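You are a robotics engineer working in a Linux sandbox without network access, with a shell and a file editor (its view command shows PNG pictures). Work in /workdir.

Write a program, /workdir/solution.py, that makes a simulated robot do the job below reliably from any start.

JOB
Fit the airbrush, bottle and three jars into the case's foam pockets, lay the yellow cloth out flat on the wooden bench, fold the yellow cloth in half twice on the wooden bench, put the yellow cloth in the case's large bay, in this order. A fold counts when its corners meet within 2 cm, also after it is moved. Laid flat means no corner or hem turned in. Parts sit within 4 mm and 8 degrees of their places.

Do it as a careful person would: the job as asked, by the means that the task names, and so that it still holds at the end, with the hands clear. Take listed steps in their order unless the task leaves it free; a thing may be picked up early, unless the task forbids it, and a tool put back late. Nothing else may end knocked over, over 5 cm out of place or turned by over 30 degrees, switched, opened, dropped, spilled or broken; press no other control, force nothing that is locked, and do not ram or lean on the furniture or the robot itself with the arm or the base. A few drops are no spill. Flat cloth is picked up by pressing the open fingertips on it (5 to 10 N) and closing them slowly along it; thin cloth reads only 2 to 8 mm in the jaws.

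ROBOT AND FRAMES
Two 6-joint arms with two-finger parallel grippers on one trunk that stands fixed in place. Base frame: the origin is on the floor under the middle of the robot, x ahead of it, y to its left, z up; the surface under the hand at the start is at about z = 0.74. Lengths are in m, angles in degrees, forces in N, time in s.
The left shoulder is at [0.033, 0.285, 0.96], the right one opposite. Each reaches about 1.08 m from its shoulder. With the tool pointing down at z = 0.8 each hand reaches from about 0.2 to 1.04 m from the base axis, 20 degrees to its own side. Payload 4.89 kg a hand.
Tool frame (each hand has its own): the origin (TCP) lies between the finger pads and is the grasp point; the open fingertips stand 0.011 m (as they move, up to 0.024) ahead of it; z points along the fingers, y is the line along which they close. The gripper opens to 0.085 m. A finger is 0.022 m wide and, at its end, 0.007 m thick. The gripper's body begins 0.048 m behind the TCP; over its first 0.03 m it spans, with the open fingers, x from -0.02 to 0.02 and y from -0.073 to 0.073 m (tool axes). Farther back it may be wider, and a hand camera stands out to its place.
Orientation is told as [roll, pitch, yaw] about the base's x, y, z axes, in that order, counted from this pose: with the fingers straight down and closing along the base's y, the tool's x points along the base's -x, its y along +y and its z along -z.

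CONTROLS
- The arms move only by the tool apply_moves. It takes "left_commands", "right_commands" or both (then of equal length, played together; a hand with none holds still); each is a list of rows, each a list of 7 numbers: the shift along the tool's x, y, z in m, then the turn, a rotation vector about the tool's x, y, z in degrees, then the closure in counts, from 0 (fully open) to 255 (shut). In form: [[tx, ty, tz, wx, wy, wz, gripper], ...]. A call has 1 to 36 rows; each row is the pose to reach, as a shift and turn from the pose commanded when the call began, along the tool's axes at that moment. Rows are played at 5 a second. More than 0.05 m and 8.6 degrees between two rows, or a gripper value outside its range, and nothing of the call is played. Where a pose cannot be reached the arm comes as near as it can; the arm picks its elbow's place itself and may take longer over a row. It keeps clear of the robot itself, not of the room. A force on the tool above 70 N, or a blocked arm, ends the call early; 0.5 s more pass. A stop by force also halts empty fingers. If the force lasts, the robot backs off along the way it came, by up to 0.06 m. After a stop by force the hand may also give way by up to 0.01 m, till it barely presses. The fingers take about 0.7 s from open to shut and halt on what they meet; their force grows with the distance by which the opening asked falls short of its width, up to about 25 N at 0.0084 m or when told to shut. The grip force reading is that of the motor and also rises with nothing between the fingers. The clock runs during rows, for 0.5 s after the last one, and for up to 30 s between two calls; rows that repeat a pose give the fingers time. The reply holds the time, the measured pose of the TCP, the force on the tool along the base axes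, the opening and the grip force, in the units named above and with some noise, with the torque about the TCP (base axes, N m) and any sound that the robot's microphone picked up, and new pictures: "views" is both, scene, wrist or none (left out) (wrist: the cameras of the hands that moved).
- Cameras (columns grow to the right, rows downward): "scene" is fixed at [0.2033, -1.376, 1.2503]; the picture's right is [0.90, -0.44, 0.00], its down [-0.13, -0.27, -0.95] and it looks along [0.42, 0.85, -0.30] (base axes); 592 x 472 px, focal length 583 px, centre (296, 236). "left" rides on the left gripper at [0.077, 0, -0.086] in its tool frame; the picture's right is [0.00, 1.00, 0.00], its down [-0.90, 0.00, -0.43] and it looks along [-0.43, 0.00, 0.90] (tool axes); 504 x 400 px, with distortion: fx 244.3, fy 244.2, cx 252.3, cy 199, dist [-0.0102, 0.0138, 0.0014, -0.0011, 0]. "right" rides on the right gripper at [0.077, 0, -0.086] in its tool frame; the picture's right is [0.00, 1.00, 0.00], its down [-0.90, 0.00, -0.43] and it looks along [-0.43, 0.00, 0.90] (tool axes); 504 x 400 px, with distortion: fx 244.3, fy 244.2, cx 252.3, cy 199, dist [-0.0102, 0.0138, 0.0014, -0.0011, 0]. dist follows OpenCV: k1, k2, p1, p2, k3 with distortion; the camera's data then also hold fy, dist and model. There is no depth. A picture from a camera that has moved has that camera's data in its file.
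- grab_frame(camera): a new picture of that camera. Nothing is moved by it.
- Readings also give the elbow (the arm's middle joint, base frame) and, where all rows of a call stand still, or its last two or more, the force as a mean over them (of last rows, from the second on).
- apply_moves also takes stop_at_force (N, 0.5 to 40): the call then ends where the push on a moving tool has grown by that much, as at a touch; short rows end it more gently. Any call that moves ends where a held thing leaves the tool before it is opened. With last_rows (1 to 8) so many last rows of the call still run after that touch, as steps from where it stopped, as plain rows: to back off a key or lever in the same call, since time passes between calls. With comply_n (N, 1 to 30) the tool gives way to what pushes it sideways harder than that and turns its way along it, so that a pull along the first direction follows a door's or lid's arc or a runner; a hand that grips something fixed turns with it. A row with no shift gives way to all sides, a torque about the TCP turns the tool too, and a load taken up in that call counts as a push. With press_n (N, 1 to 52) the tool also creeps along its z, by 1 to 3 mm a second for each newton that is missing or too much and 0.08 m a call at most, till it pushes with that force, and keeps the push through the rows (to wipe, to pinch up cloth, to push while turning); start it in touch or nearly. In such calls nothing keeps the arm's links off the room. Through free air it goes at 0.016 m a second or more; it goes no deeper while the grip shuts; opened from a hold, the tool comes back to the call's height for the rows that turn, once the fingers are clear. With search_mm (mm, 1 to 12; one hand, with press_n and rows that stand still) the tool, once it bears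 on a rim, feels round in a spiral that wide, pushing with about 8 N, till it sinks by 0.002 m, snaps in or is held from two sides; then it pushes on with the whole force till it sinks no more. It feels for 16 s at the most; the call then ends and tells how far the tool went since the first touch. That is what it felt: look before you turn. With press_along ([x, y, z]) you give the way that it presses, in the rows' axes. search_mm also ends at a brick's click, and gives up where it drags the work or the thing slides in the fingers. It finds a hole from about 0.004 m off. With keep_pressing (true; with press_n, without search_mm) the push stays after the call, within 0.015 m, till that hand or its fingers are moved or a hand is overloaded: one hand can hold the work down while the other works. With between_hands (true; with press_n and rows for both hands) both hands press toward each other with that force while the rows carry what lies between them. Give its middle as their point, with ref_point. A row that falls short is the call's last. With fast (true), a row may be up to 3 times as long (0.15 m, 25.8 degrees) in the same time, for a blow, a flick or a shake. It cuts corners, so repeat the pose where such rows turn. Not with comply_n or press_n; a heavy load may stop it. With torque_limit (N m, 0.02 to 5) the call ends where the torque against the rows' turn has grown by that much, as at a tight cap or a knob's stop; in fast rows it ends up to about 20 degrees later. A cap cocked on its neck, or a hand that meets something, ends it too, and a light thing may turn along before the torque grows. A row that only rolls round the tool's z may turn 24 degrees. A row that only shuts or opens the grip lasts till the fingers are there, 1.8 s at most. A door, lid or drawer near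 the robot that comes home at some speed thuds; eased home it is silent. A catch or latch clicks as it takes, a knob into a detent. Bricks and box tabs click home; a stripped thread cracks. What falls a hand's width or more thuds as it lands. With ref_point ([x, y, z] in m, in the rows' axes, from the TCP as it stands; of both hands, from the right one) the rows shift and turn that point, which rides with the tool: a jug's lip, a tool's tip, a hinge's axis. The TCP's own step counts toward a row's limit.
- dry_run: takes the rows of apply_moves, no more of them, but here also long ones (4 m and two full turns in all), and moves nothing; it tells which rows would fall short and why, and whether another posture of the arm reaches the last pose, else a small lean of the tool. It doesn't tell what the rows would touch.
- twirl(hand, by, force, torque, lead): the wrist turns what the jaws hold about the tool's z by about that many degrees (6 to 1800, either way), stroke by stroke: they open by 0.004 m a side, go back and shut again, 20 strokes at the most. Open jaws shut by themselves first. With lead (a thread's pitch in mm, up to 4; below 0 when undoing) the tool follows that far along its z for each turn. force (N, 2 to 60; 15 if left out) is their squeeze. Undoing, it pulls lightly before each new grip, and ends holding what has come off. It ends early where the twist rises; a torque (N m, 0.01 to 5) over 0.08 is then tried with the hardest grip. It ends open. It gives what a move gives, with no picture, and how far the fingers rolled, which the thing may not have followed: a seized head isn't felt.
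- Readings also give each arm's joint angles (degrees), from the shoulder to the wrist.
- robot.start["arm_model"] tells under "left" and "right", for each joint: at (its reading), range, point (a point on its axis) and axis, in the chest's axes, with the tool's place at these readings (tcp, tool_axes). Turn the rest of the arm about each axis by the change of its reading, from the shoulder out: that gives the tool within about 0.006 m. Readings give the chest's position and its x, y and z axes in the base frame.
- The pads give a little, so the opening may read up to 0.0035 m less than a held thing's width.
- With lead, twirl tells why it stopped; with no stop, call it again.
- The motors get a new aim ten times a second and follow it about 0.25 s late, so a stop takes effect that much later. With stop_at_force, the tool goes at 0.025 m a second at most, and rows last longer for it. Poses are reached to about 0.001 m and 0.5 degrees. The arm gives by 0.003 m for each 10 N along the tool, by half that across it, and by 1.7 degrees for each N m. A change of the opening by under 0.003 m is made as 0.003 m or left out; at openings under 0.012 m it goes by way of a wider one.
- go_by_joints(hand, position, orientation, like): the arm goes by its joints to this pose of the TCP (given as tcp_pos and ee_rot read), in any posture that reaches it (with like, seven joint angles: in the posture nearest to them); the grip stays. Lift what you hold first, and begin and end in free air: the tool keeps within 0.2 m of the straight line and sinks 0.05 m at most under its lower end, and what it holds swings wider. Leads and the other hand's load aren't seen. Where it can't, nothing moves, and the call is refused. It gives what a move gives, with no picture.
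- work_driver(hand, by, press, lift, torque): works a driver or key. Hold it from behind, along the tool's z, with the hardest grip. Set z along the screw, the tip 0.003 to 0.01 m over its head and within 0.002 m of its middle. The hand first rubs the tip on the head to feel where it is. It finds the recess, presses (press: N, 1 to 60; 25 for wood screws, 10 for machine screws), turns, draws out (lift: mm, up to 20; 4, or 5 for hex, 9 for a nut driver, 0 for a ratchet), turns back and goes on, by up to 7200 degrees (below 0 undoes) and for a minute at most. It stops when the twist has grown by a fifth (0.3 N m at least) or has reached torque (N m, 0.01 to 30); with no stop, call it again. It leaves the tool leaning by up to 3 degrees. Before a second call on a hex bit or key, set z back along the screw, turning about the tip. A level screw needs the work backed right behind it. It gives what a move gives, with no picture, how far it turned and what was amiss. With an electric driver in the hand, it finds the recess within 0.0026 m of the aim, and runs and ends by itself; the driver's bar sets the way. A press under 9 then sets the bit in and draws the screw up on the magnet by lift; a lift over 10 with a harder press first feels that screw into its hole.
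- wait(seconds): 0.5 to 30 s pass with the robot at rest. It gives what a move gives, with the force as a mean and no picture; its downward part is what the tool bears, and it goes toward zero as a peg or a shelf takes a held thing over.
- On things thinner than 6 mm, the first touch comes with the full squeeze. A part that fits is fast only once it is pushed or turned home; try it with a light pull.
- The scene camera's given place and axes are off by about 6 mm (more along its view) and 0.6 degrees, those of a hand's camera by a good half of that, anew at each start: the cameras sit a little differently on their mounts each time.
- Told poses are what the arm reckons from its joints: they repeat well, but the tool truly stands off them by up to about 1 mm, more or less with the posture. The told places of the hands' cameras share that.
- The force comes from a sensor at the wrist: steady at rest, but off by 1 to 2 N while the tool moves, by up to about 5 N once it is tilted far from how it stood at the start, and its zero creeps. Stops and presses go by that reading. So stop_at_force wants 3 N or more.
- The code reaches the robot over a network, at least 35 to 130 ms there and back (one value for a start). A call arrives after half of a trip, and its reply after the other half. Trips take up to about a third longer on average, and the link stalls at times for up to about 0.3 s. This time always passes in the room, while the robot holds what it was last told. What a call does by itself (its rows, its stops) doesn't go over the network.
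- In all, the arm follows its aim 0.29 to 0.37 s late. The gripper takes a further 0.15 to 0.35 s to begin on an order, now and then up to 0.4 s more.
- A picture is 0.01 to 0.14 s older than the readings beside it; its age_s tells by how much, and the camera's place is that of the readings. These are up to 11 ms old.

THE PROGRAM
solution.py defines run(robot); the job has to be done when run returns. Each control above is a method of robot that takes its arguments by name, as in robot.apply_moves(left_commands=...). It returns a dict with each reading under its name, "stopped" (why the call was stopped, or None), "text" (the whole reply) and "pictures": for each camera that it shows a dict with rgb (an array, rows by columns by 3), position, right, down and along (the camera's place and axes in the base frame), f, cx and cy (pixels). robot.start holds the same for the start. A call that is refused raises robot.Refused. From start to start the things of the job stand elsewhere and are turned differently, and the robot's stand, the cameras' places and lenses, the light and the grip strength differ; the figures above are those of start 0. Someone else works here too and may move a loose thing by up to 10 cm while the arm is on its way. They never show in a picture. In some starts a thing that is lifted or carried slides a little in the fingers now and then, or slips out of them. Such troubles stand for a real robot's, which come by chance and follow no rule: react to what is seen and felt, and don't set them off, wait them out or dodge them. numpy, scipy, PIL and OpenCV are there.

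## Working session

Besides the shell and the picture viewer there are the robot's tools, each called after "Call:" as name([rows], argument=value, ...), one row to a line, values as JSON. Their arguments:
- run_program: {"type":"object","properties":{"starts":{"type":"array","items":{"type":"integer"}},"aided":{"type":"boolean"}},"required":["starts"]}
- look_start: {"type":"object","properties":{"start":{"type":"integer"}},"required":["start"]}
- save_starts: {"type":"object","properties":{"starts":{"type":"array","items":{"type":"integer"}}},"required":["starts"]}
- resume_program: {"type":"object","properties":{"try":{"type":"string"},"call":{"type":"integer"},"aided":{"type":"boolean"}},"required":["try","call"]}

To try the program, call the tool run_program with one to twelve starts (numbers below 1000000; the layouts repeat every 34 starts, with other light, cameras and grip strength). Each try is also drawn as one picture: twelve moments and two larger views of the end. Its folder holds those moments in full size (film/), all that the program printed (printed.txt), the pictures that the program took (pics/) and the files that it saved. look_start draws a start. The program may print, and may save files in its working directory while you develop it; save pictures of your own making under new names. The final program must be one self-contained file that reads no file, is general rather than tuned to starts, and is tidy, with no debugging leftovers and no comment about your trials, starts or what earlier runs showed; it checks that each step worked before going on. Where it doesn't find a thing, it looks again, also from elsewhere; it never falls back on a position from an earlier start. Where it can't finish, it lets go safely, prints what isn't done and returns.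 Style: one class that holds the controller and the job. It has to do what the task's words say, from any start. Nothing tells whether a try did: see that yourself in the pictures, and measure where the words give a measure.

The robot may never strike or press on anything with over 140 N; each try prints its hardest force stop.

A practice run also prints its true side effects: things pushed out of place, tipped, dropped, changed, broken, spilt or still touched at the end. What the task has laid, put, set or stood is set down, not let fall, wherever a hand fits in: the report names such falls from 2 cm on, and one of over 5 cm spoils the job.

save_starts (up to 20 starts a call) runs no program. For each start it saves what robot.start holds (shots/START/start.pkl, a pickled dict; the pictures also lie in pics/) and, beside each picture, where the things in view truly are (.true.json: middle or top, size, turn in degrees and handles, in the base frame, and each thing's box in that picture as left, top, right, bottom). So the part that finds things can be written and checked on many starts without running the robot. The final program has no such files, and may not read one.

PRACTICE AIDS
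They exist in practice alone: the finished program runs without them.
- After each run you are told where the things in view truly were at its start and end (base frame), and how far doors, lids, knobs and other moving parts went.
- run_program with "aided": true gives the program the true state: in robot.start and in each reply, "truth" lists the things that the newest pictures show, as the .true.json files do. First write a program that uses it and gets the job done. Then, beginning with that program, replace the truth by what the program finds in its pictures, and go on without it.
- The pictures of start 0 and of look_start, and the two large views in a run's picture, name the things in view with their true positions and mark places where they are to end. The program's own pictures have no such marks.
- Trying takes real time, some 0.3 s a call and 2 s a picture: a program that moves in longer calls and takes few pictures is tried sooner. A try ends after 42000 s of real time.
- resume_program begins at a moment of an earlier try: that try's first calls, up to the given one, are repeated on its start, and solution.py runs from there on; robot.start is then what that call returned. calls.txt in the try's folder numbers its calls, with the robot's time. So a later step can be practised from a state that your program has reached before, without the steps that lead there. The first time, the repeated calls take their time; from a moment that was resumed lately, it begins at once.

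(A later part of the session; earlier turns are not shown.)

```bash
cd /workdir && cat src/30_motion.py src/40_look.py src/09_shape.py
```

```text
    # ------------------------------------------------------------------ motion

    def pose(self, hand):
        return np.array(self.reading[hand + "_tcp_pos"], float), tool(*self.reading[hand + "_ee_rot"])

    def opening(self, hand):
        return float(self.reading[hand + "_gripper_width"])

    def force(self, hand):
        return np.array(self.reading[hand + "_ft_force"], float)

    def between(self, hand, start, end):
        """The straight way from one pose to another, rolling the wrist the way that its range allows."""
        (p0, R0), (p1, R1) = start, end
        local = R0.T @ R1
        axis = np.cross(UP, local[:, 2])
        swing = unit(axis) * np.degrees(np.arctan2(norm(axis), local[2, 2]))
        twist = heading((Rotation.from_rotvec(-swing, degrees=True).as_matrix() @ local)[:, 0])
        place = lambda t, roll: (p0 + t * (p1 - p0),
                                 R0 @ Rotation.from_rotvec(t * swing, degrees=True).as_matrix() @ turn(UP, t * roll))
        postures = [self.posture(hand, *place(t, twist)) for t in np.linspace(0, 1, 9)]
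        rolls = np.array([q.joints[5] for q in postures if q is not None])
        if len(rolls) > 1:
            extra = (rolls[-1] - rolls[0]) - wrap(np.diff(rolls)).sum()
            twist += 360.0 * round(extra / 360.0) * self.arms[hand].sign[5]
        return (lambda t: place(t, twist)), norm(p1 - p0), norm(swing), abs(twist)

    def plan(self, targets, speed, turn_speed=38.0):
        """Poses, row by row, that take the hands through their waypoints together, easing in and out."""
        legs = {}
        for hand, points in targets.items():
            points = [self.pose(hand)] + list(points)
            legs[hand] = [self.between(hand, a, b) for a, b in zip(points, points[1:])]
        count = max(len(leg) for leg in legs.values())
        lasts = [max(max(leg[k][1] / speed, np.hypot(leg[k][2], leg[k][3]) / turn_speed, 1e-4)
                     for leg in legs.values() if k < len(leg)) for k in range(count)]
        ends = np.concatenate([[0], np.cumsum(lasts)])
        steps = int(np.ceil(ends[-1] * 5))
        pace = np.array([0.5] + [1.0] * (steps - 1) + [0.5, 0.15]) if steps > 1 else np.array([0.8, 0.2])
        rows = {hand: [] for hand in targets}
        for moment in np.cumsum(pace) / pace.sum() * ends[-1]:
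            k = int(min(np.searchsorted(ends, moment, side="right") - 1, count - 1))
            for hand, leg in legs.items():
                rows[hand].append(leg[k][0](min((moment - ends[k]) / lasts[k], 1.0)) if k < len(leg) else leg[-1][0](1.0))
        return rows

    def play(self, poses, closures=None, **options):
        """Plays rows of absolute poses; True where all of them were played."""
        total = len(next(iter(poses.values())))
        calls = int(np.ceil(total / 36))
        origin = {hand: self.pose(hand) for hand in poses}
        for chunk in np.array_split(np.arange(total), calls):
            commands = {}
            for hand, rows in poses.items():
                p0, R0 = origin[hand]
                grips = (closures or {}).get(hand) or [self.closure[hand]] * total
                commands[hand + "_commands"] = [
                    [*map(float, R0.T @ (rows[k][0] - p0)),
                     *map(float, Rotation.from_matrix(R0.T @ rows[k][1]).as_rotvec(degrees=True)), int(grips[k])]
                    for k in chunk]
                origin[hand] = rows[chunk[-1]]
                self.closure[hand] = int(grips[chunk[-1]])
            reply = self.robot.apply_moves(**commands, **options)
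            self.reading.update(reply)
            if reply["stopped"] or "out of reach" in reply["text"]:
                return False
        return True

    def move(self, targets, speed=0.22, opening=None, turn_speed=38.0, **options):
        """Takes each hand in targets through its list of poses; the jaws go to the opening on the way."""
        if opening is not None:
            for hand in targets:
                self.closure[hand] = self.counts(opening)
        return self.play(self.plan(targets, speed, turn_speed), **options)

    def through(self, steps, **options):
        """Takes the hands through steps, each of which has a pose for every one of them."""
        return self.move(per_hand(steps), **options)

    def hurry(self, targets, **options):
        """A brisk move, for empty hands in free air."""
        return self.move(targets, speed=0.38, turn_speed=70.0, fast=True, **options)

    def travel(self, goals, brisk=False, **options):
        """Takes the hands to their goals by the first of a few ways that keeps clear of everything."""
        raised = lambda pose, z: (at_height(pose[0], max(pose[0][2], self.top + z)), pose[1])
        ways = [[{hand: [goal] for hand, goal in goals.items()}]]
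        for z in (0.18, 0.3):
            ways.append([{hand: [raised(self.pose(hand), z), raised(goal, z), goal] for hand, goal in goals.items()}])
        ways.append([{hand: [raised(self.pose(hand), 0.18), self.park(hand), raised(goal, 0.18), goal]
                      for hand, goal in goals.items()}])
        best = None
        for way in ways:
            least = self.leeway(self.plan(way[0], 0.22))
            if best is None or least > best[0] + 0.003:
                best = (least, way[0])
            if least > 0.012:
                break
        return self.hurry(best[1], **options) if brisk else self.move(best[1], **options)

    def park(self, hand):
        x, y, yaw = {"left": (0.42, 0.42, -45), "right": (0.4, -0.56, 20)}[hand]
        return np.array([x, y, self.top + 0.28]), tool(yaw=yaw)

    @staticmethod
    def side(hand):
        return 1 if hand == "left" else -1

    def idle(self):
        return [hand for hand in HANDS if hand != self.holding]

    def others_parked(self, poses):
        """The poses, and the parking place for an idle hand that has none."""
        return {**{hand: self.park(hand) for hand in self.idle()}, **poses}

    def come(self, poses, opening):
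        """Brings empty hands to their poses from above."""
        self.rise(self.idle())
        self.closure.update({hand: self.counts(opening) for hand in poses})
        over = {hand: (at_height(p, max(p[2], self.top + CLEAR_HEIGHT)), R) for hand, (p, R) in poses.items()}
        self.travel(self.others_parked(over), brisk=True)
        if any(over[hand][0][2] > poses[hand][0][2] + 0.001 for hand in poses):
            self.move({hand: [pose] for hand, pose in poses.items()}, speed=0.09)

    def rise(self, hands):
        """Takes hands straight up, till they are clear of all that is on the bench."""
        low = [hand for hand in hands if self.pose(hand)[0][2] < self.top + CLEAR_HEIGHT - 0.005]
        if low:
            self.move({hand: [(at_height(self.pose(hand)[0], self.top + CLEAR_HEIGHT), self.pose(hand)[1])] for hand in low}, speed=0.15)

    def go(self, hand, p=None, R=None, **options):
        here, axes = self.pose(hand)
        return self.move({hand: [(here if p is None else np.asarray(p, float), axes if R is None else R)]}, **options)

    def shift(self, hands, by, **options):
        return self.move({hand: [(self.pose(hand)[0] + by, self.pose(hand)[1])] for hand in hands}, **options)

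    @staticmethod
    def counts(opening):
        return int(round(np.clip(255 * (1 - opening / FULL_OPENING), 0, 255)))

    def jaws(self, hands, opening, rows=1, **options):
        """Takes the jaws to an opening, over so many rows."""
        closures = {hand: [round(c) for c in np.linspace(self.closure[hand], self.counts(opening), rows + 1)[1:]]
                    for hand in hands}
        return self.play({hand: [self.pose(hand)] * rows for hand in hands}, closures, **options)

    def put_down(self):
        """Sets down whatever the hands hold, where they are, and takes them clear."""
        self.rest()
        hands = [hand for hand in HANDS if self.closure[hand] == 255 and self.opening(hand) > HOLDS_CLOTH]
        down_to = lambda z: {hand: [(at_height(self.pose(hand)[0], min(self.pose(hand)[0][2], self.top + z)), self.pose(hand)[1])] for hand in hands}
        if hands:
            self.move(down_to(0.17), speed=0.12)
            self.move(down_to(FINGER_REACH + 0.004), speed=0.025, stop_at_force=5)
            self.jaws(hands, max(map(self.opening, hands)) + 0.025, rows=3)
        self.holding = None
        self.rise(HANDS)

    def rest(self, seconds=0.5):
        self.reading.update(self.robot.wait(seconds=seconds))

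    # ------------------------------------------------------------------ looking

    def look(self, camera):
        """A new view, with the camera's place corrected and the robot marked as hiding what is behind it."""
        self.rest()
        view = remounted(as_view(self.robot.grab_frame(camera=camera)["pictures"][camera]), self.mount[camera])
        round_one = np.vstack([RING[::3], 0.7 * (RING[::3] + UP), 0.7 * (RING[::3] - UP), UP, -UP])
        for hand in HANDS:
            p, R = self.pose(hand)
            hide(view, [p + body @ R.T for body in gripper_bodies(self.opening(hand))])
            balls = self.outline(hand, p, R, margin=-2.0)
            if hand != camera and balls is not None:
                hide(view, [ball[:3] + 1.15 * ball[3] * round_one for ball in balls[:-3]])
        return add_colours(view, self.wood[camera]) if camera in self.wood else view

    def sweep(self, stops, height):
        """Views from both hands' cameras; each stop gives how far ahead they stand and how far to the side each does."""
        self.rise(HANDS)
        views = []
        for x, *sides in stops:
            self.travel({hand: (np.array([x, min(y, self.bench.left - 0.16), self.top + height]), tool()) for hand, y in zip(HANDS, sides)},
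                        brisk=True, opening=FULL_OPENING)
            views += [self.look(hand) for hand in HANDS]
        return views

    def calibrate(self):
        """Finds how the hands' cameras sit on their mounts, and how they show the wood."""
        told = [in_tool_axes(as_view(self.robot.start["pictures"][hand]), self.pose(hand)) for hand in HANDS]
        views = self.sweep(SURVEY_STOPS[:0:-1], SURVEY_HEIGHT)
        for k, hand in enumerate(HANDS):
            self.mount[hand] = mount_error([told[k]] + [Record(**{**vars(told[k]), "rgb": view.rgb}) for view in views[k::2]])[0]
            self.wood[hand] = wood_colour(views[k::2], self.top)
        self.wood["scene"] = wood_colour([self.look("scene")], self.top)

    def survey(self):
        """Maps the bench and the larger things on it; gives the views."""
        views = self.sweep(SURVEY_STOPS, SURVEY_HEIGHT)
        self.bench = find_bench(views, self.top)
        grid = self.bench.grid
        wood = np.nan_to_num(from_above(views, lambda view: tinted(view, "wood"), self.top, grid)) > 0.55
        self.bench.bare = MAP_STEP * ndimage.distance_transform_edt(np.pad(closed(wood, 1), 1))[1:-1, 1:-1]
        self.heap = find_heap(views, yellow, self.top, 0.075, grid)
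        found = {"board": find_board(views, self.top, grid),
                 "shirt": find_heap(views, lambda view: tinted(view, "teal"), self.top, 0.052, grid)}
        self.boxes.update({name: box for name, box in found.items() if box})
        self.cloth_at = at_height(self.heap.middle, self.top) if self.heap else None
        guess = spot_case(views, self.top, grid)
        if guess is not None:
            self.note_case(views, guess, (6, 4, 2, 2))
        self.homes = {**{name: box.middle for name, box in self.boxes.items()}, **self.homes}
        return views

    def note_case(self, views, guess, *tries):
        """Measures the case's place, given a guess; False where the views don't show it there."""
        (x, y, yaw), share = max((fit_case(views, self.top, guess, reaches) for reaches in tries), key=lambda fit: fit[1])
        if share > CASE_SHARE:
            self.case = np.array([x, y, self.top]), turn(UP, yaw)
            self.boxes["case"] = box_at((x, y), yaw, CASE_SIZE, self.top + CASE_SIZE[2])
        return share > CASE_SHARE

    def check_case(self, views, covering=()):
        """Measures the case anew in close views, leaving out what parts cover."""
        views = [Record(**{**vars(view), "seen": view.seen.copy()}) for view in views]
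        for view in views:
            hide(view, [body for part in [*covering, *self.packed_parts()] for body in part_bodies(part)])
        return self.note_case(views, [*self.case[0][:2], heading(self.case[1][:, 0])], (3, 2, 2), (6, 3, 2), (12, 6, 3, 2))

    def over(self, point, height, aheads, unlike=()):
        """The idle hand that looks at a point best, and its poses for that, with the fingers so far beyond the point.

        The camera is kept off the sides from which it has looked already."""
        best = None
        for lean, hand, yaw in itertools.product((0, 14, 26), self.idle(), range(-180, 180, 30)):
            frame = at_height(point, self.top), turn(np.cross(UP, [0.3, 0, 0] - at_height(point, 0)), lean)
            poses = [placed(frame, ((height - self.top + 0.001 * lean) * UP + ahead * toward(yaw), tool(yaw=yaw))) for ahead in aheads]
            gap = min(min(self.room(hand, *pose), self.apart(self.others_parked({hand: pose}))) for pose in poses)
            merit = (min(gap, 0.015) - 3e-4 * lean - 0.004 * norm(point - self.arms[hand].base)
                     - 1e-5 * degrees_between(poses[0][1][:, 0], self.pose(hand)[1][:, 0])
                     - 0.006 * sum(degrees_between(poses[0][1][:, 0], side) < 75 for side in unlike))
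            if best is None or merit > best[0]:
                best = (merit, gap, hand, poses)
        if best[1] < 0:
            raise Trouble("a place is out of the cameras' reach")
        return best[2:]

    def close_up(self, point, height):
        hand, poses = self.over(point, height, (0.06, -0.04))
        self.come({hand: poses[0]}, FULL_OPENING)
        views = [self.look(hand)]
        self.move({hand: poses[1:]}, speed=0.12)
        return views + [self.look(hand)]

    def see_cloth(self, height=0.41, looks=3):
        """The cloth's outline, from as many views as it takes to show all of it."""
        views, sides = [], []
        for _ in range(looks):
            hand, (pose,) = self.over(self.cloth_at, self.top + height, (-0.01,), sides)
            self.come({hand: pose}, FULL_OPENING)
            views.append(self.look(hand))
            sides.append(pose[1][:, 0])
            shape = cloth_shape(views, self.ground(self.cloth_at, -0.004) + 0.002, self.cloth_at)
            if shape is None or shape.sure.mean() < 0.1:
                self.cloth_at = None
                raise Trouble("the cloth isn't where it was")
            self.cloth_at = at_height(shape.middle, self.top)
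            if shape.sure.all():
                break
        return shape

def yellowness(view):
    """How much of each pixel the yellow cloth fills, from 0 to 1."""
    mask, pale = yellow(view) & view.seen, 1 - np.exp(view.blue)
    if mask.sum() < 100:
        return np.zeros(mask.shape)
    return np.maximum(np.clip(pale / np.median(pale[mask]), 0, 1) * grown(mask, 2), ~grown(~mask, 2))


def cloth_shape(views, z, around, reach=0.33):
    """The cloth's outline on a level, near a place; None where the views don't show it.

    The rim's points are in order; those that border on what is hidden aren't sure."""
    grid = np.stack(np.mgrid[-reach:reach:SHAPE_STEP, -reach:reach:SHAPE_STEP, 0:1], axis=-1)[:, :, 0] + at_height(around, 0)
    level = from_above(views, yellowness, z, grid)
    found = patches(np.nan_to_num(level) > 0.5, 0.001 / SHAPE_STEP ** 2)
    if not found:
        return None
    mask = ndimage.binary_fill_holes(found[0])
    column, row = max(cv2.findContours(mask.astype(np.uint8), cv2.RETR_EXTERNAL, cv2.CHAIN_APPROX_NONE)[0], key=len)[:, 0].T
    hidden = grown(np.pad(np.isnan(level), 1, constant_values=True), 3)[1:-1, 1:-1]
    rim = ndimage.gaussian_filter1d(grid[row, column], 0.8, axis=0, mode="wrap")
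    return Record(rim=rim, sure=~hidden[row, column], inner=grid[mask], middle=grid[mask].mean(axis=0), area=mask.sum() * SHAPE_STEP ** 2,
                  shade=lambda points: np.log(from_above(views, lambda view: view.light, z, points)))


def tips(shape):
    """The outline's pointed places: each with its direction, its angle, and how straight its two sides are."""
    rim, count = shape.rim, len(shape.rim)
    near, far = (int(length / SHAPE_STEP / 1.1) for length in (0.008, 0.04))
    before, after = np.roll(rim, far, axis=0) - rim, np.roll(rim, -far, axis=0) - rim
    bulge = np.cross(before, after)[:, 2] * np.sign(np.cross(rim - shape.middle, before)[:, 2].sum())
    angle = np.degrees(np.arctan2(bulge, (before * after).sum(axis=1))) % 360 + 1e-6 * np.arange(count)
    found = []
    for k in np.flatnonzero((angle < 135) & (angle == ndimage.minimum_filter1d(angle, 2 * far + 1, mode="wrap")) & shape.sure):
        sides = [rim[(k + way * np.arange(near, far + near)) % count] for way in (-1, 1)]
        ways = [unit(side[-4:].mean(axis=0) - side[:4].mean(axis=0)) for side in sides]
        crooked = max(np.abs(np.cross(side - side.mean(axis=0), way)[:, 2]).max() for side, way in zip(sides, ways))
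        crossing = meet([side.mean(axis=0) for side in sides], ways)[0]
        blunt = float(np.linalg.norm(rim - crossing, axis=1).min())
        found.append(Record(p=crossing if blunt < 0.008 else rim[k], out=-unit(ways[0] + ways[1]), angle=degrees_between(*ways),
                            flaw=blunt + 2 * crooked))
    return found


def bounds(shape):
    """The rectangle that the outline follows best: its middle, axes and size, and how far the outline strays from it."""
    points = shape.rim[shape.sure]
    middle, size, yaw = cv2.minAreaRect((1000 * shape.rim[:, :2]).astype(np.float32))
    box = lambda x: box_at(x[:2], x[2], x[3:], 0)
    x = optimize.least_squares(lambda x: outside(box(x), points), [*np.divide(middle, 1000), yaw, *np.divide(size, 1000)],
                               loss="soft_l1", f_scale=0.001, x_scale=[1, 1, 300, 1, 1]).x
    axes, strays = turn(UP, x[2]), outside(box(x), points)
    corners = at_height(x, 0) + np.array([(1, 1, 0), (-1, 1, 0), (-1, -1, 0), (1, -1, 0)]) * [x[3], x[4], 0] / 2 @ axes.T
    return Record(middle=at_height(x, 0), axes=axes, size=x[3:] + SHAPE_STEP, corners=corners, excess=float(strays.max()), lack=float(-strays.min()),
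                  blunt=np.linalg.norm(points - corners[:, None], axis=2).min(axis=1))


def nearest_side(box, way):
    """The direction from a rectangle's middle to the side that lies most that way, and how far off that side is."""
    k = int(np.argmax(np.abs(way @ box.axes[:, :2])))
    return box.axes[:, k] * np.sign(way @ box.axes[:, k]), box.size[k] / 2


def corner_of(shape, a, b):
    """The outline's corner toward two directions that are square to each other: as far out in each as the outline gets near it."""
    near = shape.rim[np.linalg.norm(shape.rim - shape.rim[np.argmax(shape.rim @ (a + b))], axis=1) < 0.02]
    return a * (near @ a).max() + b * (near @ b).max()


def hanging_tip(views, rise):
    """The lowest corner of hanging cloth, from views all round in axes whose z points down; None where they don't show it.

    Gives its length, the place to take it so far above its tip, and the level direction in which it lies there."""
    masks = [(patches(yellow(view) & view.seen, 1500) or [None])[0] for view in views]
    if any(mask is None for mask in masks):
        return None
    sights = [rays(view, np.argwhere(mask)[:, ::-1]) for view, mask in zip(views, masks)]
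    origins = np.array([view.origin for view in views])
    lowest = np.array([unit(d[d[:, 2] > d[:, 2].max() - 0.005].mean(axis=0)) for d in sights])
    misses = lambda p: np.linalg.norm(np.cross(p - origins, lowest), axis=1)
    groups = [list(group) for size in (2, 3, 4) for group in itertools.combinations(range(len(views)), size)]
    tip = min((meet(origins[group], lowest[group])[0] for group in groups), key=lambda p: np.minimum(misses(p), 0.009).sum() + 0.1 * misses(p).sum())
    across, middles, widths = [], [], []
    for origin, d in zip(origins, sights):
        ahead = unit((tip - origin) * [1, 1, 0])
        points = origin + d * ((tip - origin) @ ahead / (d @ ahead))[:, None] - tip
        across.append(np.cross(UP, ahead))
        band = np.append(points[(np.abs(points[:, 2] + rise) < 0.002) & (np.abs(points @ across[-1]) < 0.06)] @ across[-1], 0)
        middles.append((band.max() + band.min()) / 2)
        widths.append(np.ptp(band))
    x, y, _ = np.transpose(across)
    _, even, odd = np.linalg.lstsq(np.c_[np.ones(len(x)), x * x - y * y, 2 * x * y], np.square(widths), rcond=None)[0]
    return Record(length=tip[2], grip=tip + np.linalg.lstsq(across, middles, rcond=None)[0] - rise * UP,
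                  along=toward(heading([even, odd]) / 2), miss=float(np.sort(misses(tip))[-2]))


def roughness(tip):
    return tip.flaw + 2e-4 * abs(tip.angle - 90)


def sides(shape):
    """The outline's sides from corner to corner, each with how far it is from being one whole, flat hem."""
    found = []
    for a, b in itertools.combinations(tips(shape), 2):
        length, line = norm(a.p - b.p), unit(b.p - a.p)
        if 0.25 < length < 0.36 and 55 < degrees_between(a.out, b.out) < 125:
            inward = np.cross(UP, line) * np.sign(np.cross(UP, line) @ (shape.middle - a.p))
            along, inside = ((shape.rim - a.p) @ np.transpose([line, inward])).T
            bow = np.abs(inside[(np.abs(along - length / 2) < length / 2 - 0.03) & (inside < 0.07)]).max(initial=0)
            band = a.p + np.moveaxis(np.mgrid[0.008:length - 0.008:0.003, 0.006:0.045:0.003], 0, -1) @ [line, inward]
            steps = np.abs(np.diff(ndimage.gaussian_filter(shape.shade(band), [2, 0.6]), axis=1))
            ruffle = np.nan_to_num(steps, nan=0.02).max(axis=1).mean()
            fault = (max(abs(length - 0.334) - 0.004, 0) + 0.3 * max(ruffle - 0.017, 0) + 0.3 * max(bow - 0.004, 0)
                     + sum(max(tip.flaw - 0.006, 0) + 4e-4 * max(abs(tip.angle - 90) - 4, 0) for tip in (a, b)))
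            found.append(Record(ends=(a, b), middle=(a.p + b.p) / 2, inward=inward, length=length, fault=fault))
    return found


def crossings(shape, point, way):
    """Where a line through a point crosses the outline, ahead and behind."""
    near = shape.rim[np.abs((shape.rim - point) @ np.cross(UP, way)) < 0.012]
    offsets = (near - point) @ way
    return point + np.outer([np.median(np.append(offsets[side * offsets > 0], 0)) for side in (1, -1)], way)


def neat(shape, folds, slack):
    """Whether the outline is that of the cloth lying flat, or folded so many times; slack widens what is let pass."""
    box = bounds(shape)
    off = np.sort(box.size) / (CLOTH_SIDE * np.array([(1, 1), (0.5, 1), (0.5, 0.5)][folds]) + 0.004) - 1
    if folds:
        return bool(off.max() < 0.042 * slack and off.min() > -0.058 * slack and max(box.excess, box.lack) < 0.014 * slack)
    return bool(off.max() < 0.035 * slack and off.min() > -0.028 * slack and max(box.excess, box.lack) < 0.008 * slack and box.blunt.max() < 0.011 * slack)


def rim_of(corners):
    """Points round a level polygon, and a few within it."""
    corners = np.c_[corners, np.zeros(len(corners))]
    return np.vstack([corners, (corners + corners.mean(axis=0)) / 2, along_lines(np.stack([corners, np.roll(corners, -1, axis=0)], axis=1), 0.03)[0]])


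def oblong(behind, length, width):
    return rim_of([(-behind, width / 2), (-behind, -width / 2), (length - behind, -width / 2), (length - behind, width / 2)])


def squared(pose, line):
    """A pose turned about the vertical, the shorter way, till its jaws close square to a line."""
    return pose[0], turn(UP, wrap(2 * (heading(line) - heading(pose[1][:, 0]))) / 2) @ pose[1]


def moved(stands, shift):
    return {hand: (p + shift, R) for hand, (p, R) in stands.items()}


def on_edge(edge, R, out, lean, opening=0.0):
    """The pose of a hand that is leaned toward out, with the end of its other side's pad at edge."""
    axes = turn(np.cross(UP, out), lean) @ R
    return edge - axes @ [0, -np.sign(R[:, 1] @ out) * opening / 2, finger_reach(opening)], axes
```

```bash
cd /workdir && cat src/70_air.py src/75_lay.py
```

```text
    # ------------------------------------------------------------------ the cloth in the air

    def side_poses(self, hand, point, pitches):
        """Headings and axes in which a hand may come at a hanging point, the easiest first."""
        ahead = heading(point - self.arms[hand].base)
        for swing, pitch in itertools.product((0, 15, -15, 30, -30, 45, 60), pitches):
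            course = ahead - self.side(hand) * swing
            yield toward(course), tool(0, pitch, course)

    def side_room(self, hand, p, R, margin=4.0):
        """The same as room, for a hand that points sideways, whose wrist also has to keep off the robot's body."""
        arm = self.arms[hand]
        return min(self.room(hand, p, R, margin), norm((p - arm.hand * R[:, 2] - arm.base)[:2]) - 0.255)

    def station(self, holder):
        """A place high over free bench to hang the cloth, and a pose from which the other hand sees it there."""
        hand = OTHER[holder]
        grid = self.bench_grid(0.02)
        grid = grid[self.within_reach(holder, grid, 0.36, 0.69) & self.within_reach(hand, grid, 0.55, 0.9)]
        merit = (np.minimum(self.free(grid, 0.02), 0.14) + np.minimum(self.free(grid, 0.05, edge=False), 0.17)
                 - 0.15 * np.abs(grid[:, 1] + 0.1 * self.side(hand)) - 0.05 * self.within_reach(hand, grid, 0.0, 0.64))
        for spot in grid[np.argsort(-merit)]:
            place = spot + HANG_HEIGHT * UP
            if self.room(holder, place, tool(yaw=-90 * self.side(holder)), margin=3.0) < 0:
                continue
            for course, R in self.side_poses(hand, place, (-62, -52)):
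                p = spot + 0.22 * UP - 0.29 * course - R @ CAMERA_PLACE
                if self.room(hand, p, R) > 0.02:
                    return place, (p, R)
        raise Trouble("there is no room to hang the cloth up")

    def keep_hold(self, hands):
        if not all(self.opening(hand) > HOLDS_CLOTH for hand in hands):
            raise Trouble("the cloth has slipped out of the jaws")

    def find_tip(self, holder):
        """Hangs the cloth up and spins it before the other hand's camera; gives its lowest corner in the holder's axes."""
        hand = OTHER[holder]
        place, viewpoint = self.station(holder)
        spins = [tool(yaw=heading(place - self.arms[holder].base) - self.side(holder) * spin) for spin in (145, 100, 55, 10)]
        p, R = self.pose(hand)
        self.closure[hand] = 0
        ways = [{holder: [self.pose(holder), (place, spins[0])], hand: [(p + [0, 0.05 * self.side(hand), 0], R), *via, viewpoint]}
                for via in ([], [(viewpoint[0], upright(viewpoint[1]))])]
        self.move(max(ways, key=lambda way: self.leeway(self.plan(way, 0.22)) > 0), turn_speed=42)
        self.cloth_at = at_height(place, self.top)
        for drop in (0.0, 0.11, 0.2):
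            self.go(holder, place - drop * UP, spins[0])
            self.rest(1.0)
            self.keep_hold([holder])
            views = [in_tool_axes(self.look(hand), self.pose(holder))]
            if (yellow(views[0]) & views[0].seen).sum() > 4500:
                break
        for R in spins[1:]:
            self.go(holder, place - drop * UP, R, turn_speed=42)
            self.keep_hold([holder])
            views.append(in_tool_axes(self.look(hand), self.pose(holder)))
        tip = hanging_tip(views, 0.022)
        if tip is None or not 0.12 < tip.length < 0.5:
            raise Trouble("the hanging cloth isn't to be seen")
        return tip

    def take_tip(self, holder, tip):
        """The free hand comes at the hanging corner edge-on and takes it by its faces; False where it misses."""
        hand, p = OTHER[holder], self.pose(holder)[0]
        best = None
        for order, (course, axes) in enumerate(self.side_poses(hand, p, (-70, -60))):
            for way, height, away in itertools.product((tip.along, -tip.along), (0.14, 0.11, 0.17, 0.22), (0.0, 0.06, 0.12)):
                yaw = heading(course) - heading(TOOL_DOWN @ way)
                place, spun = at_height(p + away * unit(p - self.arms[hand].base), self.top + height + tip.grip[2]), tool(yaw=yaw)
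                target = place + spun @ tip.grip
                before = target - 0.095 * course
                gap = min(self.room(holder, place, spun, margin=2.0), self.room(hand, target, axes), self.side_room(hand, before, axes, margin=6.0))
                merit = (min(gap, 0.02) - 2e-4 * order - 5e-5 * abs(wrap(yaw + 90 * self.side(holder))) - 0.1 * max(way @ tip.grip, 0)
                         - 0.03 * away)
                if best is None or merit > best[0]:
                    best = (merit, place, spun, target, before, axes)
        _, place, spun, target, before, axes = best
        self.move({holder: [(place, spun)], hand: [(before, axes)]}, turn_speed=40)
        self.rest(1.0)
        self.go(hand, target, axes, speed=0.12)
        self.jaws([hand], 0.0, rows=2)
        if self.opening(hand) > HOLDS_CLOTH:
            return True
        self.jaws([hand], FULL_OPENING)
        self.go(hand, before)
        return False

    def level_hands(self, low, goals):
        """Swings the hand that holds the lower end up round the other one, till both are at their goals."""
        high = OTHER[low]
        start = {hand: self.pose(hand) for hand in HANDS}
        first, last = start[low][0] - start[high][0], goals[low][0] - goals[high][0]
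        ways = {hand: self.between(hand, start[hand], goals[hand])[0] for hand in HANDS}
        targets = {hand: [] for hand in HANDS}
        for t in (0.25, 0.5, 0.75, 1.0):
            p, R = ways[high](t)
            line = unit(unit(first) * np.cos(t * np.pi / 2) + unit(last) * np.sin(t * np.pi / 2))
            targets[high].append((p, R))
            targets[low].append((p + line * (norm(first) + t * (norm(last) - norm(first)) - 0.02 * np.sin(t * np.pi)),
                                 ways[low](t)[1]))
        return self.move(targets, speed=0.2, turn_speed=42)

    def abreast(self, middle, span):
        """Both hands side by side and pointing down, their cameras outward."""
        return {hand: (middle + [0, self.side(hand) * span / 2, 0], tool(yaw=-90 * self.side(hand))) for hand in HANDS}

    def span(self):
        return norm(self.pose("left")[0] - self.pose("right")[0])

    def stretch(self):
        """Draws the cloth taut between the hands, gently."""
        for rows in (9, 8, 8, 8):
            self.keep_hold(HANDS)
            (p, R), span = self.pose("left"), self.span()
            self.play({"left": [(p, R)] * rows}, press_n=3, press_along=[float(v) for v in R.T @ unit(p - self.pose("right")[0])])
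            if self.span() < span + 0.012:
                break
        self.keep_hold(HANDS)

    def find_diagonal(self, holder):
        """Passes the hanging cloth from hand to hand, by its lowest corner, till the hands hold two opposite corners."""
        by_corner = False
        for _ in range(7):
            tip = self.find_tip(holder)
            if self.take_tip(holder, tip):
                self.level_hands(OTHER[holder], self.abreast(self.cloth_at + 0.38 * UP, max(self.span() - 0.025, 0.17)))
                if by_corner and tip.length > 0.38 and min(map(self.opening, HANDS)) > HOLDS_CLOTH:
                    return self.stretch()
                if self.opening(OTHER[holder]) > HOLDS_CLOTH:
                    self.jaws([holder], FULL_OPENING, rows=2)
                    holder, by_corner = OTHER[holder], True
        raise Trouble("the cloth's corners weren't found")

    # ------------------------------------------------------------------ pinching and laying

    def footing(self, place, R, opening):
        """The pose in which jaws that come down at a place meet something, and how far a fingertip is off the ground then."""
        swept = [(x, y, finger_reach(opening)) for x in (-0.011, 0, 0.011) for y in np.linspace(-opening / 2, opening / 2, 11)]
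        points = at_height(place, 0) + np.vstack([finger_points(opening), swept]) @ R.T
        boxes = [box for name, box in self.boxes.items() if name not in ("case", "shirt")] + case_boxes(self.case)
        z = max(self.top - points[:, 2].min(), *((box.top - points[:, 2])[outside(box, points) < 0.003].max(initial=0) for box in boxes))
        fingertips = place + np.outer([1, -1], R[:, 1]) * (opening + 0.007) / 2
        return (at_height(place, z), R), z - finger_reach(opening) - self.ground(fingertips).min()

    def grip_choices(self, places, opening, uneven=0.001):
        """Poses for hands that close along given directions at given places, the roomiest first."""
        found = []
        for flips in itertools.product((-90, 90), repeat=len(places)):
            feet = {hand: self.footing(p, tool(yaw=heading(closing) + flip), opening) for (hand, (p, closing)), flip in zip(places.items(), flips)}
            if all(off < uneven for _, off in feet.values()):
                grips = {hand: pose for hand, (pose, _) in feet.items()}
                between = self.apart(self.others_parked(grips))
                if min(between, *(self.room(hand, *lifted(grips[hand], z), margin=2.0) for hand in grips for z in (0, 0.13))) > 0.004:
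                    roll = sum(max(abs(self.posture(hand, *grips[hand]).joints[5]) - 100, 0) for hand in grips)
                    found.append((min(between, 0.1) - 0.001 * roll, grips))
        return [grips for _, grips in sorted(found, key=lambda entry: -entry[0])]

    def stands(self, places, out, opening):
        """Ways for the hands to stand with one pad at each place and the other farther out; each as places and upright axes."""
        return [{hand: (places[hand], R) for hand, (_, R) in grips.items()}
                for grips in self.grip_choices({hand: (p + opening / 2 * out, out) for hand, p in places.items()}, opening)]

    def edge_poses(self, stands, out, height, lean, opening=0.0):
        """The poses of hands that lean toward out, their inner pads' ends so high over their stands."""
        return {hand: on_edge(at_height(p, self.ground(p) + height), R, out, lean, opening) for hand, (p, R) in stands.items()}

    def press(self, hands, force):
        self.play({hand: [self.pose(hand)] * 6 for hand in hands}, press_n=force)

    def touch_down(self, grips, opening, force):
        """Sets open fingertips on the cloth."""
        self.come({hand: lifted(pose, 0.025) for hand, pose in grips.items()}, opening)
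        self.move({hand: [lifted(pose, 0.006)] for hand, pose in grips.items()}, speed=0.025, stop_at_force=6)
        self.press(grips, force)

    def rub(self, shifts, openings, force, rows):
        """Takes the jaws from one opening to another and each hand along by its shift, with the fingertips pressed down all the while."""
        shares = np.clip(np.arange(rows + 2) / rows, 0, 1)
        widths = np.interp(shares, [0, 1], openings)
        ways = [(t, finger_reach(openings[0]) - finger_reach(width)) for t, width in zip(shares, widths)]
        self.play({hand: [backed((self.pose(hand)[0] + t * shift, self.pose(hand)[1]), -sink) for t, sink in ways[:1] + ways[:-1]]
                   for hand, shift in shifts.items()}, {hand: [self.counts(width) for width in widths] for hand in shifts}, press_n=force)

    def pinch(self, grips, opening, force=8):
        """Pinches the lying cloth and lifts it a little; False where a hand has got none."""
        self.touch_down(grips, opening, force)
        self.rub(dict.fromkeys(grips, 0.0), (opening, 0.0), force, 10)
        self.shift(list(grips), 0.025 * UP, speed=0.06)
        return all(HOLDS_CLOTH < self.opening(hand) < 0.014 for hand in grips)

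    def scoop(self, stands, out, layers):
        """One finger pins the folded cloth while the other comes in along the bench under its edge; False where layers are left behind."""
        widths = np.interp(np.arange(12), [0, 10], [layers.opening, 0])
        leans = np.minimum(np.degrees(np.arcsin(layers.thick / (widths + 0.007))), layers.lean)
        steps = [self.edge_poses(stands, out, layers.thick, lean, width) for lean, width in zip(leans, widths)]
        self.touch_down(steps[0], layers.opening, layers.force)
        self.play({hand: [(step[hand][0] + self.pose(hand)[0] - steps[0][hand][0], step[hand][1]) for step in steps[:1] + steps[:-1]] for hand in stands},
                  {hand: [self.counts(width) for width in widths] for hand in stands}, press_n=layers.force)
        self.shift(list(stands), 0.02 * UP, speed=0.06)
        return all(layers.held < self.opening(hand) < 0.016 for hand in stands)

    def unscoop(self, stands, out, wide):
        """Sets scooped cloth down; the inner finger pins it while the other draws out from under its edge."""
        self.through([self.edge_poses(stands, out, 0.008, 0)], speed=0.05)
        self.press(stands, 4)
        self.rub(dict.fromkeys(stands, wide / 2 * out), (0.0, wide), 4, 6)
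        self.rise(stands)

    def pat(self, place, out, slide):
        """Presses the curled edge of folded cloth flat, with open jaws that slide toward out as they come down on it."""
        hands = sorted(HANDS, key=lambda hand: norm(self.pose(hand)[0] - place))
        for grips in [grips for hand in hands for grips in self.grip_choices({hand: (place, np.cross(UP, out))}, PAT_OPENING, 0.009)][:1]:
            self.come(moved(grips, 0.035 * UP - slide * out), PAT_OPENING)
            self.through([moved(grips, 0.025 * UP - slide * out), moved(grips, 0.007 * UP)], speed=0.04)
            self.press(grips, 6)
            self.rise(grips)

    def feel(self, hand, foot, slide=0.0, glide=0.004):
        """Brings shut fingers down on a place, sliding there so high over the ground, and presses; gives the height at which they rest."""
        p, R = foot
        way = [at_height(self.pose(hand)[0], p[2] + 0.02), p - slide + 0.02 * UP, p - 0.7 * slide + glide * UP, p + glide * UP]
        self.move({hand: [(point, R) for point in way]}, speed=0.08)
        self.press([hand], 4)
        return self.pose(hand)[0][2]

    def plan_feel(self, corner, a, b):
        """A hand and its poses for feeling a corner: on bare ground beside it, on all of it, and on its tip; or None."""
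        for hand, (u, v) in itertools.product(sorted(HANDS, key=lambda hand: abs(norm(corner - self.arms[hand].base) - 0.6)), ((a, b), (b, a))):
            place = lambda over: corner + (0.007 - over[0]) * u + (0.011 - over[1]) * v
            for grips in self.grip_choices({hand: (place(WHOLE_CORNER), u)}, 0.0):
                p, R = grips[hand]
                poses = lambda overs: [(at_height(place(over), p[2]), R) for over in overs if place(over)[0] > self.bench.near
                                       and self.footing(place(over), R, 0.0)[0][0][2] < p[2] + 0.001
                                       and self.leeway_through([{hand: (at_height(place(over), p[2]), R)}]) > 0]
                bare, tips = poses([(-0.009, 0.03), (0.03, -0.009), (-0.009, 0.09), (0.09, -0.009)]), poses(CORNER_TIPS)
                if bare and tips and poses([(0.06, 0.06)]):
                    return Record(hand=hand, bare=bare[0], whole=(p, R), tips=tips)
        return None

    def land(self, hands, back=0.0):
        """Lowers shut fingers onto the cloth that they hold, moving back over the last of the way."""
        ways = {}
        for hand in hands:
            p, R = self.pose(hand)
            z = self.ground(p, 0.012) + FINGER_REACH + 0.005
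            ways[hand] = [(at_height(p, min(p[2], z + 0.026)), R), (at_height(p + back, z), R)]
        self.move(ways, speed=0.05)

    def unpinch(self, hands):
        """Undoes a pinch that went wrong."""
        self.land(hands)
        self.press(hands, 5)
        self.rub(dict.fromkeys(hands, 0.0), (0.0, PINCH), 5, 4)
        self.rise(hands)

    def smooth_out(self, out):
        """Sets the held hem down so that it isn't turned in, draws out the slack behind it, and strokes it flat."""
        self.land(HANDS, -0.025 * out)
        self.shift(HANDS, 0.055 * out, speed=0.08)
        self.press(HANDS, 5)
        self.press(HANDS, 13)
        self.rub(dict.fromkeys(HANDS, 0.031 * out), (0.0, 0.062), 13, 9)
        self.rise(HANDS)

    def release(self, hands, out):
        """Lets the laid cloth go, the hands moving toward out so that the fingers behind don't rub over it."""
        share, opening = np.linspace(0, 1, 5)[[1, 2, 3, 4, 4]], 0.044
        self.play({hand: [(self.pose(hand)[0] + t * opening / 2 * out, self.pose(hand)[1]) for t in share] for hand in hands},
                  {hand: [self.counts(min(1.5 * t, 1) * opening) for t in share] for hand in hands})
        self.rise(hands)

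    def leeway_through(self, steps):
        """The least clearance through steps that end on the bench and through rising from there, with an idle hand parked."""
        return self.leeway(per_hand([self.others_parked(step) for step in [*steps, moved(steps[-1], 0.13 * UP)]]))

    @staticmethod
    def in_frame(poses, facing):
        """Poses as seen from their middle, looking in a direction."""
        frame, middle = turn(UP, facing), np.mean([p for p, _ in poses.values()], axis=0)
        return {hand: (frame.T @ (p - middle) * [1, 1, 0], frame.T @ R) for hand, (p, R) in poses.items()}

    def drag_way(self, lay):
        """Waypoints that lay down cloth hanging so deep under the fingers, trailing as they move out to their end."""
        frame, depth, touch = turn(UP, lay.out), lay.depth, lay.depth + lay.sag + FINGER_REACH
        steps = [(-depth - lay.slide, touch + 0.03, lay.lean), (-depth - lay.slide + 0.005, touch + 0.012, lay.lean),
                 (-depth, touch - 0.02, lay.lean), (-0.02, lay.height + 0.008, 0), (0.0, lay.height, 0)]
        return {hand: [(at_height(lay.end + frame @ (p + [x, 0, 0]), self.ground(lay.end + frame @ p, 0.015) + z),
                        frame @ turn([0, 1, 0], lean) @ R) for x, z, lean in steps] for hand, (p, R) in lay.hold.items()}

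    def lays(self, holds, outline, depth, final=True, slide=0.07, sag=0.022, height=0.032, course=0, enough=0.04):
        """Ways to lay the cloth down, the best first: those that have enough room round it, near the robot's middle and on course.

        Each way to hold it gives the hands' poses and the heading in which it may be dragged from them. The outline is
        seen from the hands' middle, looking that way. Unless the lay is final, the cloth may lie on the board."""
        grid, found = self.bench_grid(0.0125), []
        off_all, off_tall, off_tall_on_way = self.free_map(), self.free_map(0.02), self.free_map(0.02, edge=False)
        for (grips, facing), out in itertools.product(holds, range(-180, 180, 10)):
            hold, frame, ends = self.in_frame(grips, facing), turn(UP, out), grid
            if abs(wrap(out - facing)) > 125 or (len(hold) == 2 and unit(frame @ hold["left"][0])[1] < -0.01):
                continue
            for hand, (p, _) in hold.items():
                ends = ends[self.within_reach(hand, ends + frame @ (p + [0.07, 0, 0]), 0.31, 0.9)
                            & self.within_reach(hand, ends + frame @ (p - [depth + slide, 0, 0]), 0.3, 0.92)]
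            lying = ends[:, None] + outline @ frame.T
            clear = off_all(lying).min(axis=1)
            touching = lying - (depth + slide + 0.02 + outline[:, 0].min()) * toward(out)
            gap = np.minimum(clear if final else off_tall(lying).min(axis=1), off_tall_on_way(touching).min(axis=1) + 0.03)
            merit = (np.minimum(gap, enough) + 0.1 * np.minimum(clear, 2 * enough) - 0.008 * abs(np.sin(np.radians(out - course)))
                     - 4e-5 * abs(wrap(out - facing)) - 0.03 * np.linalg.norm(lying.mean(axis=1)[:, :2] - [0.58, 0], axis=1))
            found += [(merit[k] - 1e-4 * lean, Record(grips=grips, hold=hold, end=ends[k], out=out, swing=wrap(out - facing), gap=gap[k], depth=depth,
                                                      slide=slide, sag=sag, height=height, lean=lean))
                      for k in np.argsort(-merit)[:15:3] for lean in (0, 22)]
        return [lay for _, lay in sorted(found, key=lambda entry: -entry[0])[:400]]

    def can_lay(self, lay):
        rows = {hand: [lifted(lay.grips[hand], 0.03), *points, lifted((points[-1][0] + 0.07 * toward(lay.out), points[-1][1]), 0.12)]
                for hand, points in self.drag_way(lay).items()}
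        return self.leeway({hand: rows.get(hand, [self.park(hand)] * 7) for hand in HANDS}) > 0.006

    def plan_spread(self, holds, depth):
        """Where to lay the cloth out by two corners, with room to stroke its hem forward and to tug it back."""
        return next(filter(self.can_lay, self.lays(holds, oblong(depth - 0.02, CLOTH_SIDE + 0.05, CLOTH_SIDE), depth, height=0.07)), None)

    def carry_to(self, goals):
        """Carries the cloth to where the hands are at their goals, turning two hands as one."""
        if len(goals) == 1:
            return self.move({hand: [goal] for hand, goal in goals.items()}, speed=0.13, turn_speed=30)
        start = {hand: self.pose(hand) for hand in HANDS}
        middles = [(poses["left"][0] + poses["right"][0]) / 2 for poses in (start, goals)]
        lines = [poses["left"][0] - poses["right"][0] for poses in (start, goals)]
        swing = wrap(heading(lines[1]) - heading(lines[0]))
        ways = {hand: Rotation.from_matrix(start[hand][1].T @ turn(UP, -swing) @ goals[hand][1]).as_rotvec() for hand in HANDS}
        targets = {hand: [] for hand in HANDS}
        for t in np.linspace(0, 1, 2 + int(abs(swing) / 15))[1:]:
            line = toward(heading(lines[0]) + t * swing) * (norm(lines[0]) + t * (norm(lines[1]) - norm(lines[0])))
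            for hand in HANDS:
                targets[hand].append((middles[0] + t * (middles[1] - middles[0]) + self.side(hand) * line / 2,
                                      turn(UP, t * swing) @ start[hand][1] @ Rotation.from_rotvec(t * ways[hand]).as_matrix()))
        return self.move(targets, speed=0.16, turn_speed=34)

    def drag(self, lay):
        """Lays the hanging cloth down."""
        points = self.drag_way(lay)
        self.carry_to({hand: way[0] for hand, way in points.items()})
        self.cloth_at = lay.end - lay.depth / 2 * toward(lay.out)
        self.keep_hold(points)
        self.move({hand: way[1:] for hand, way in points.items()}, speed=0.11)
        self.keep_hold(points)
```

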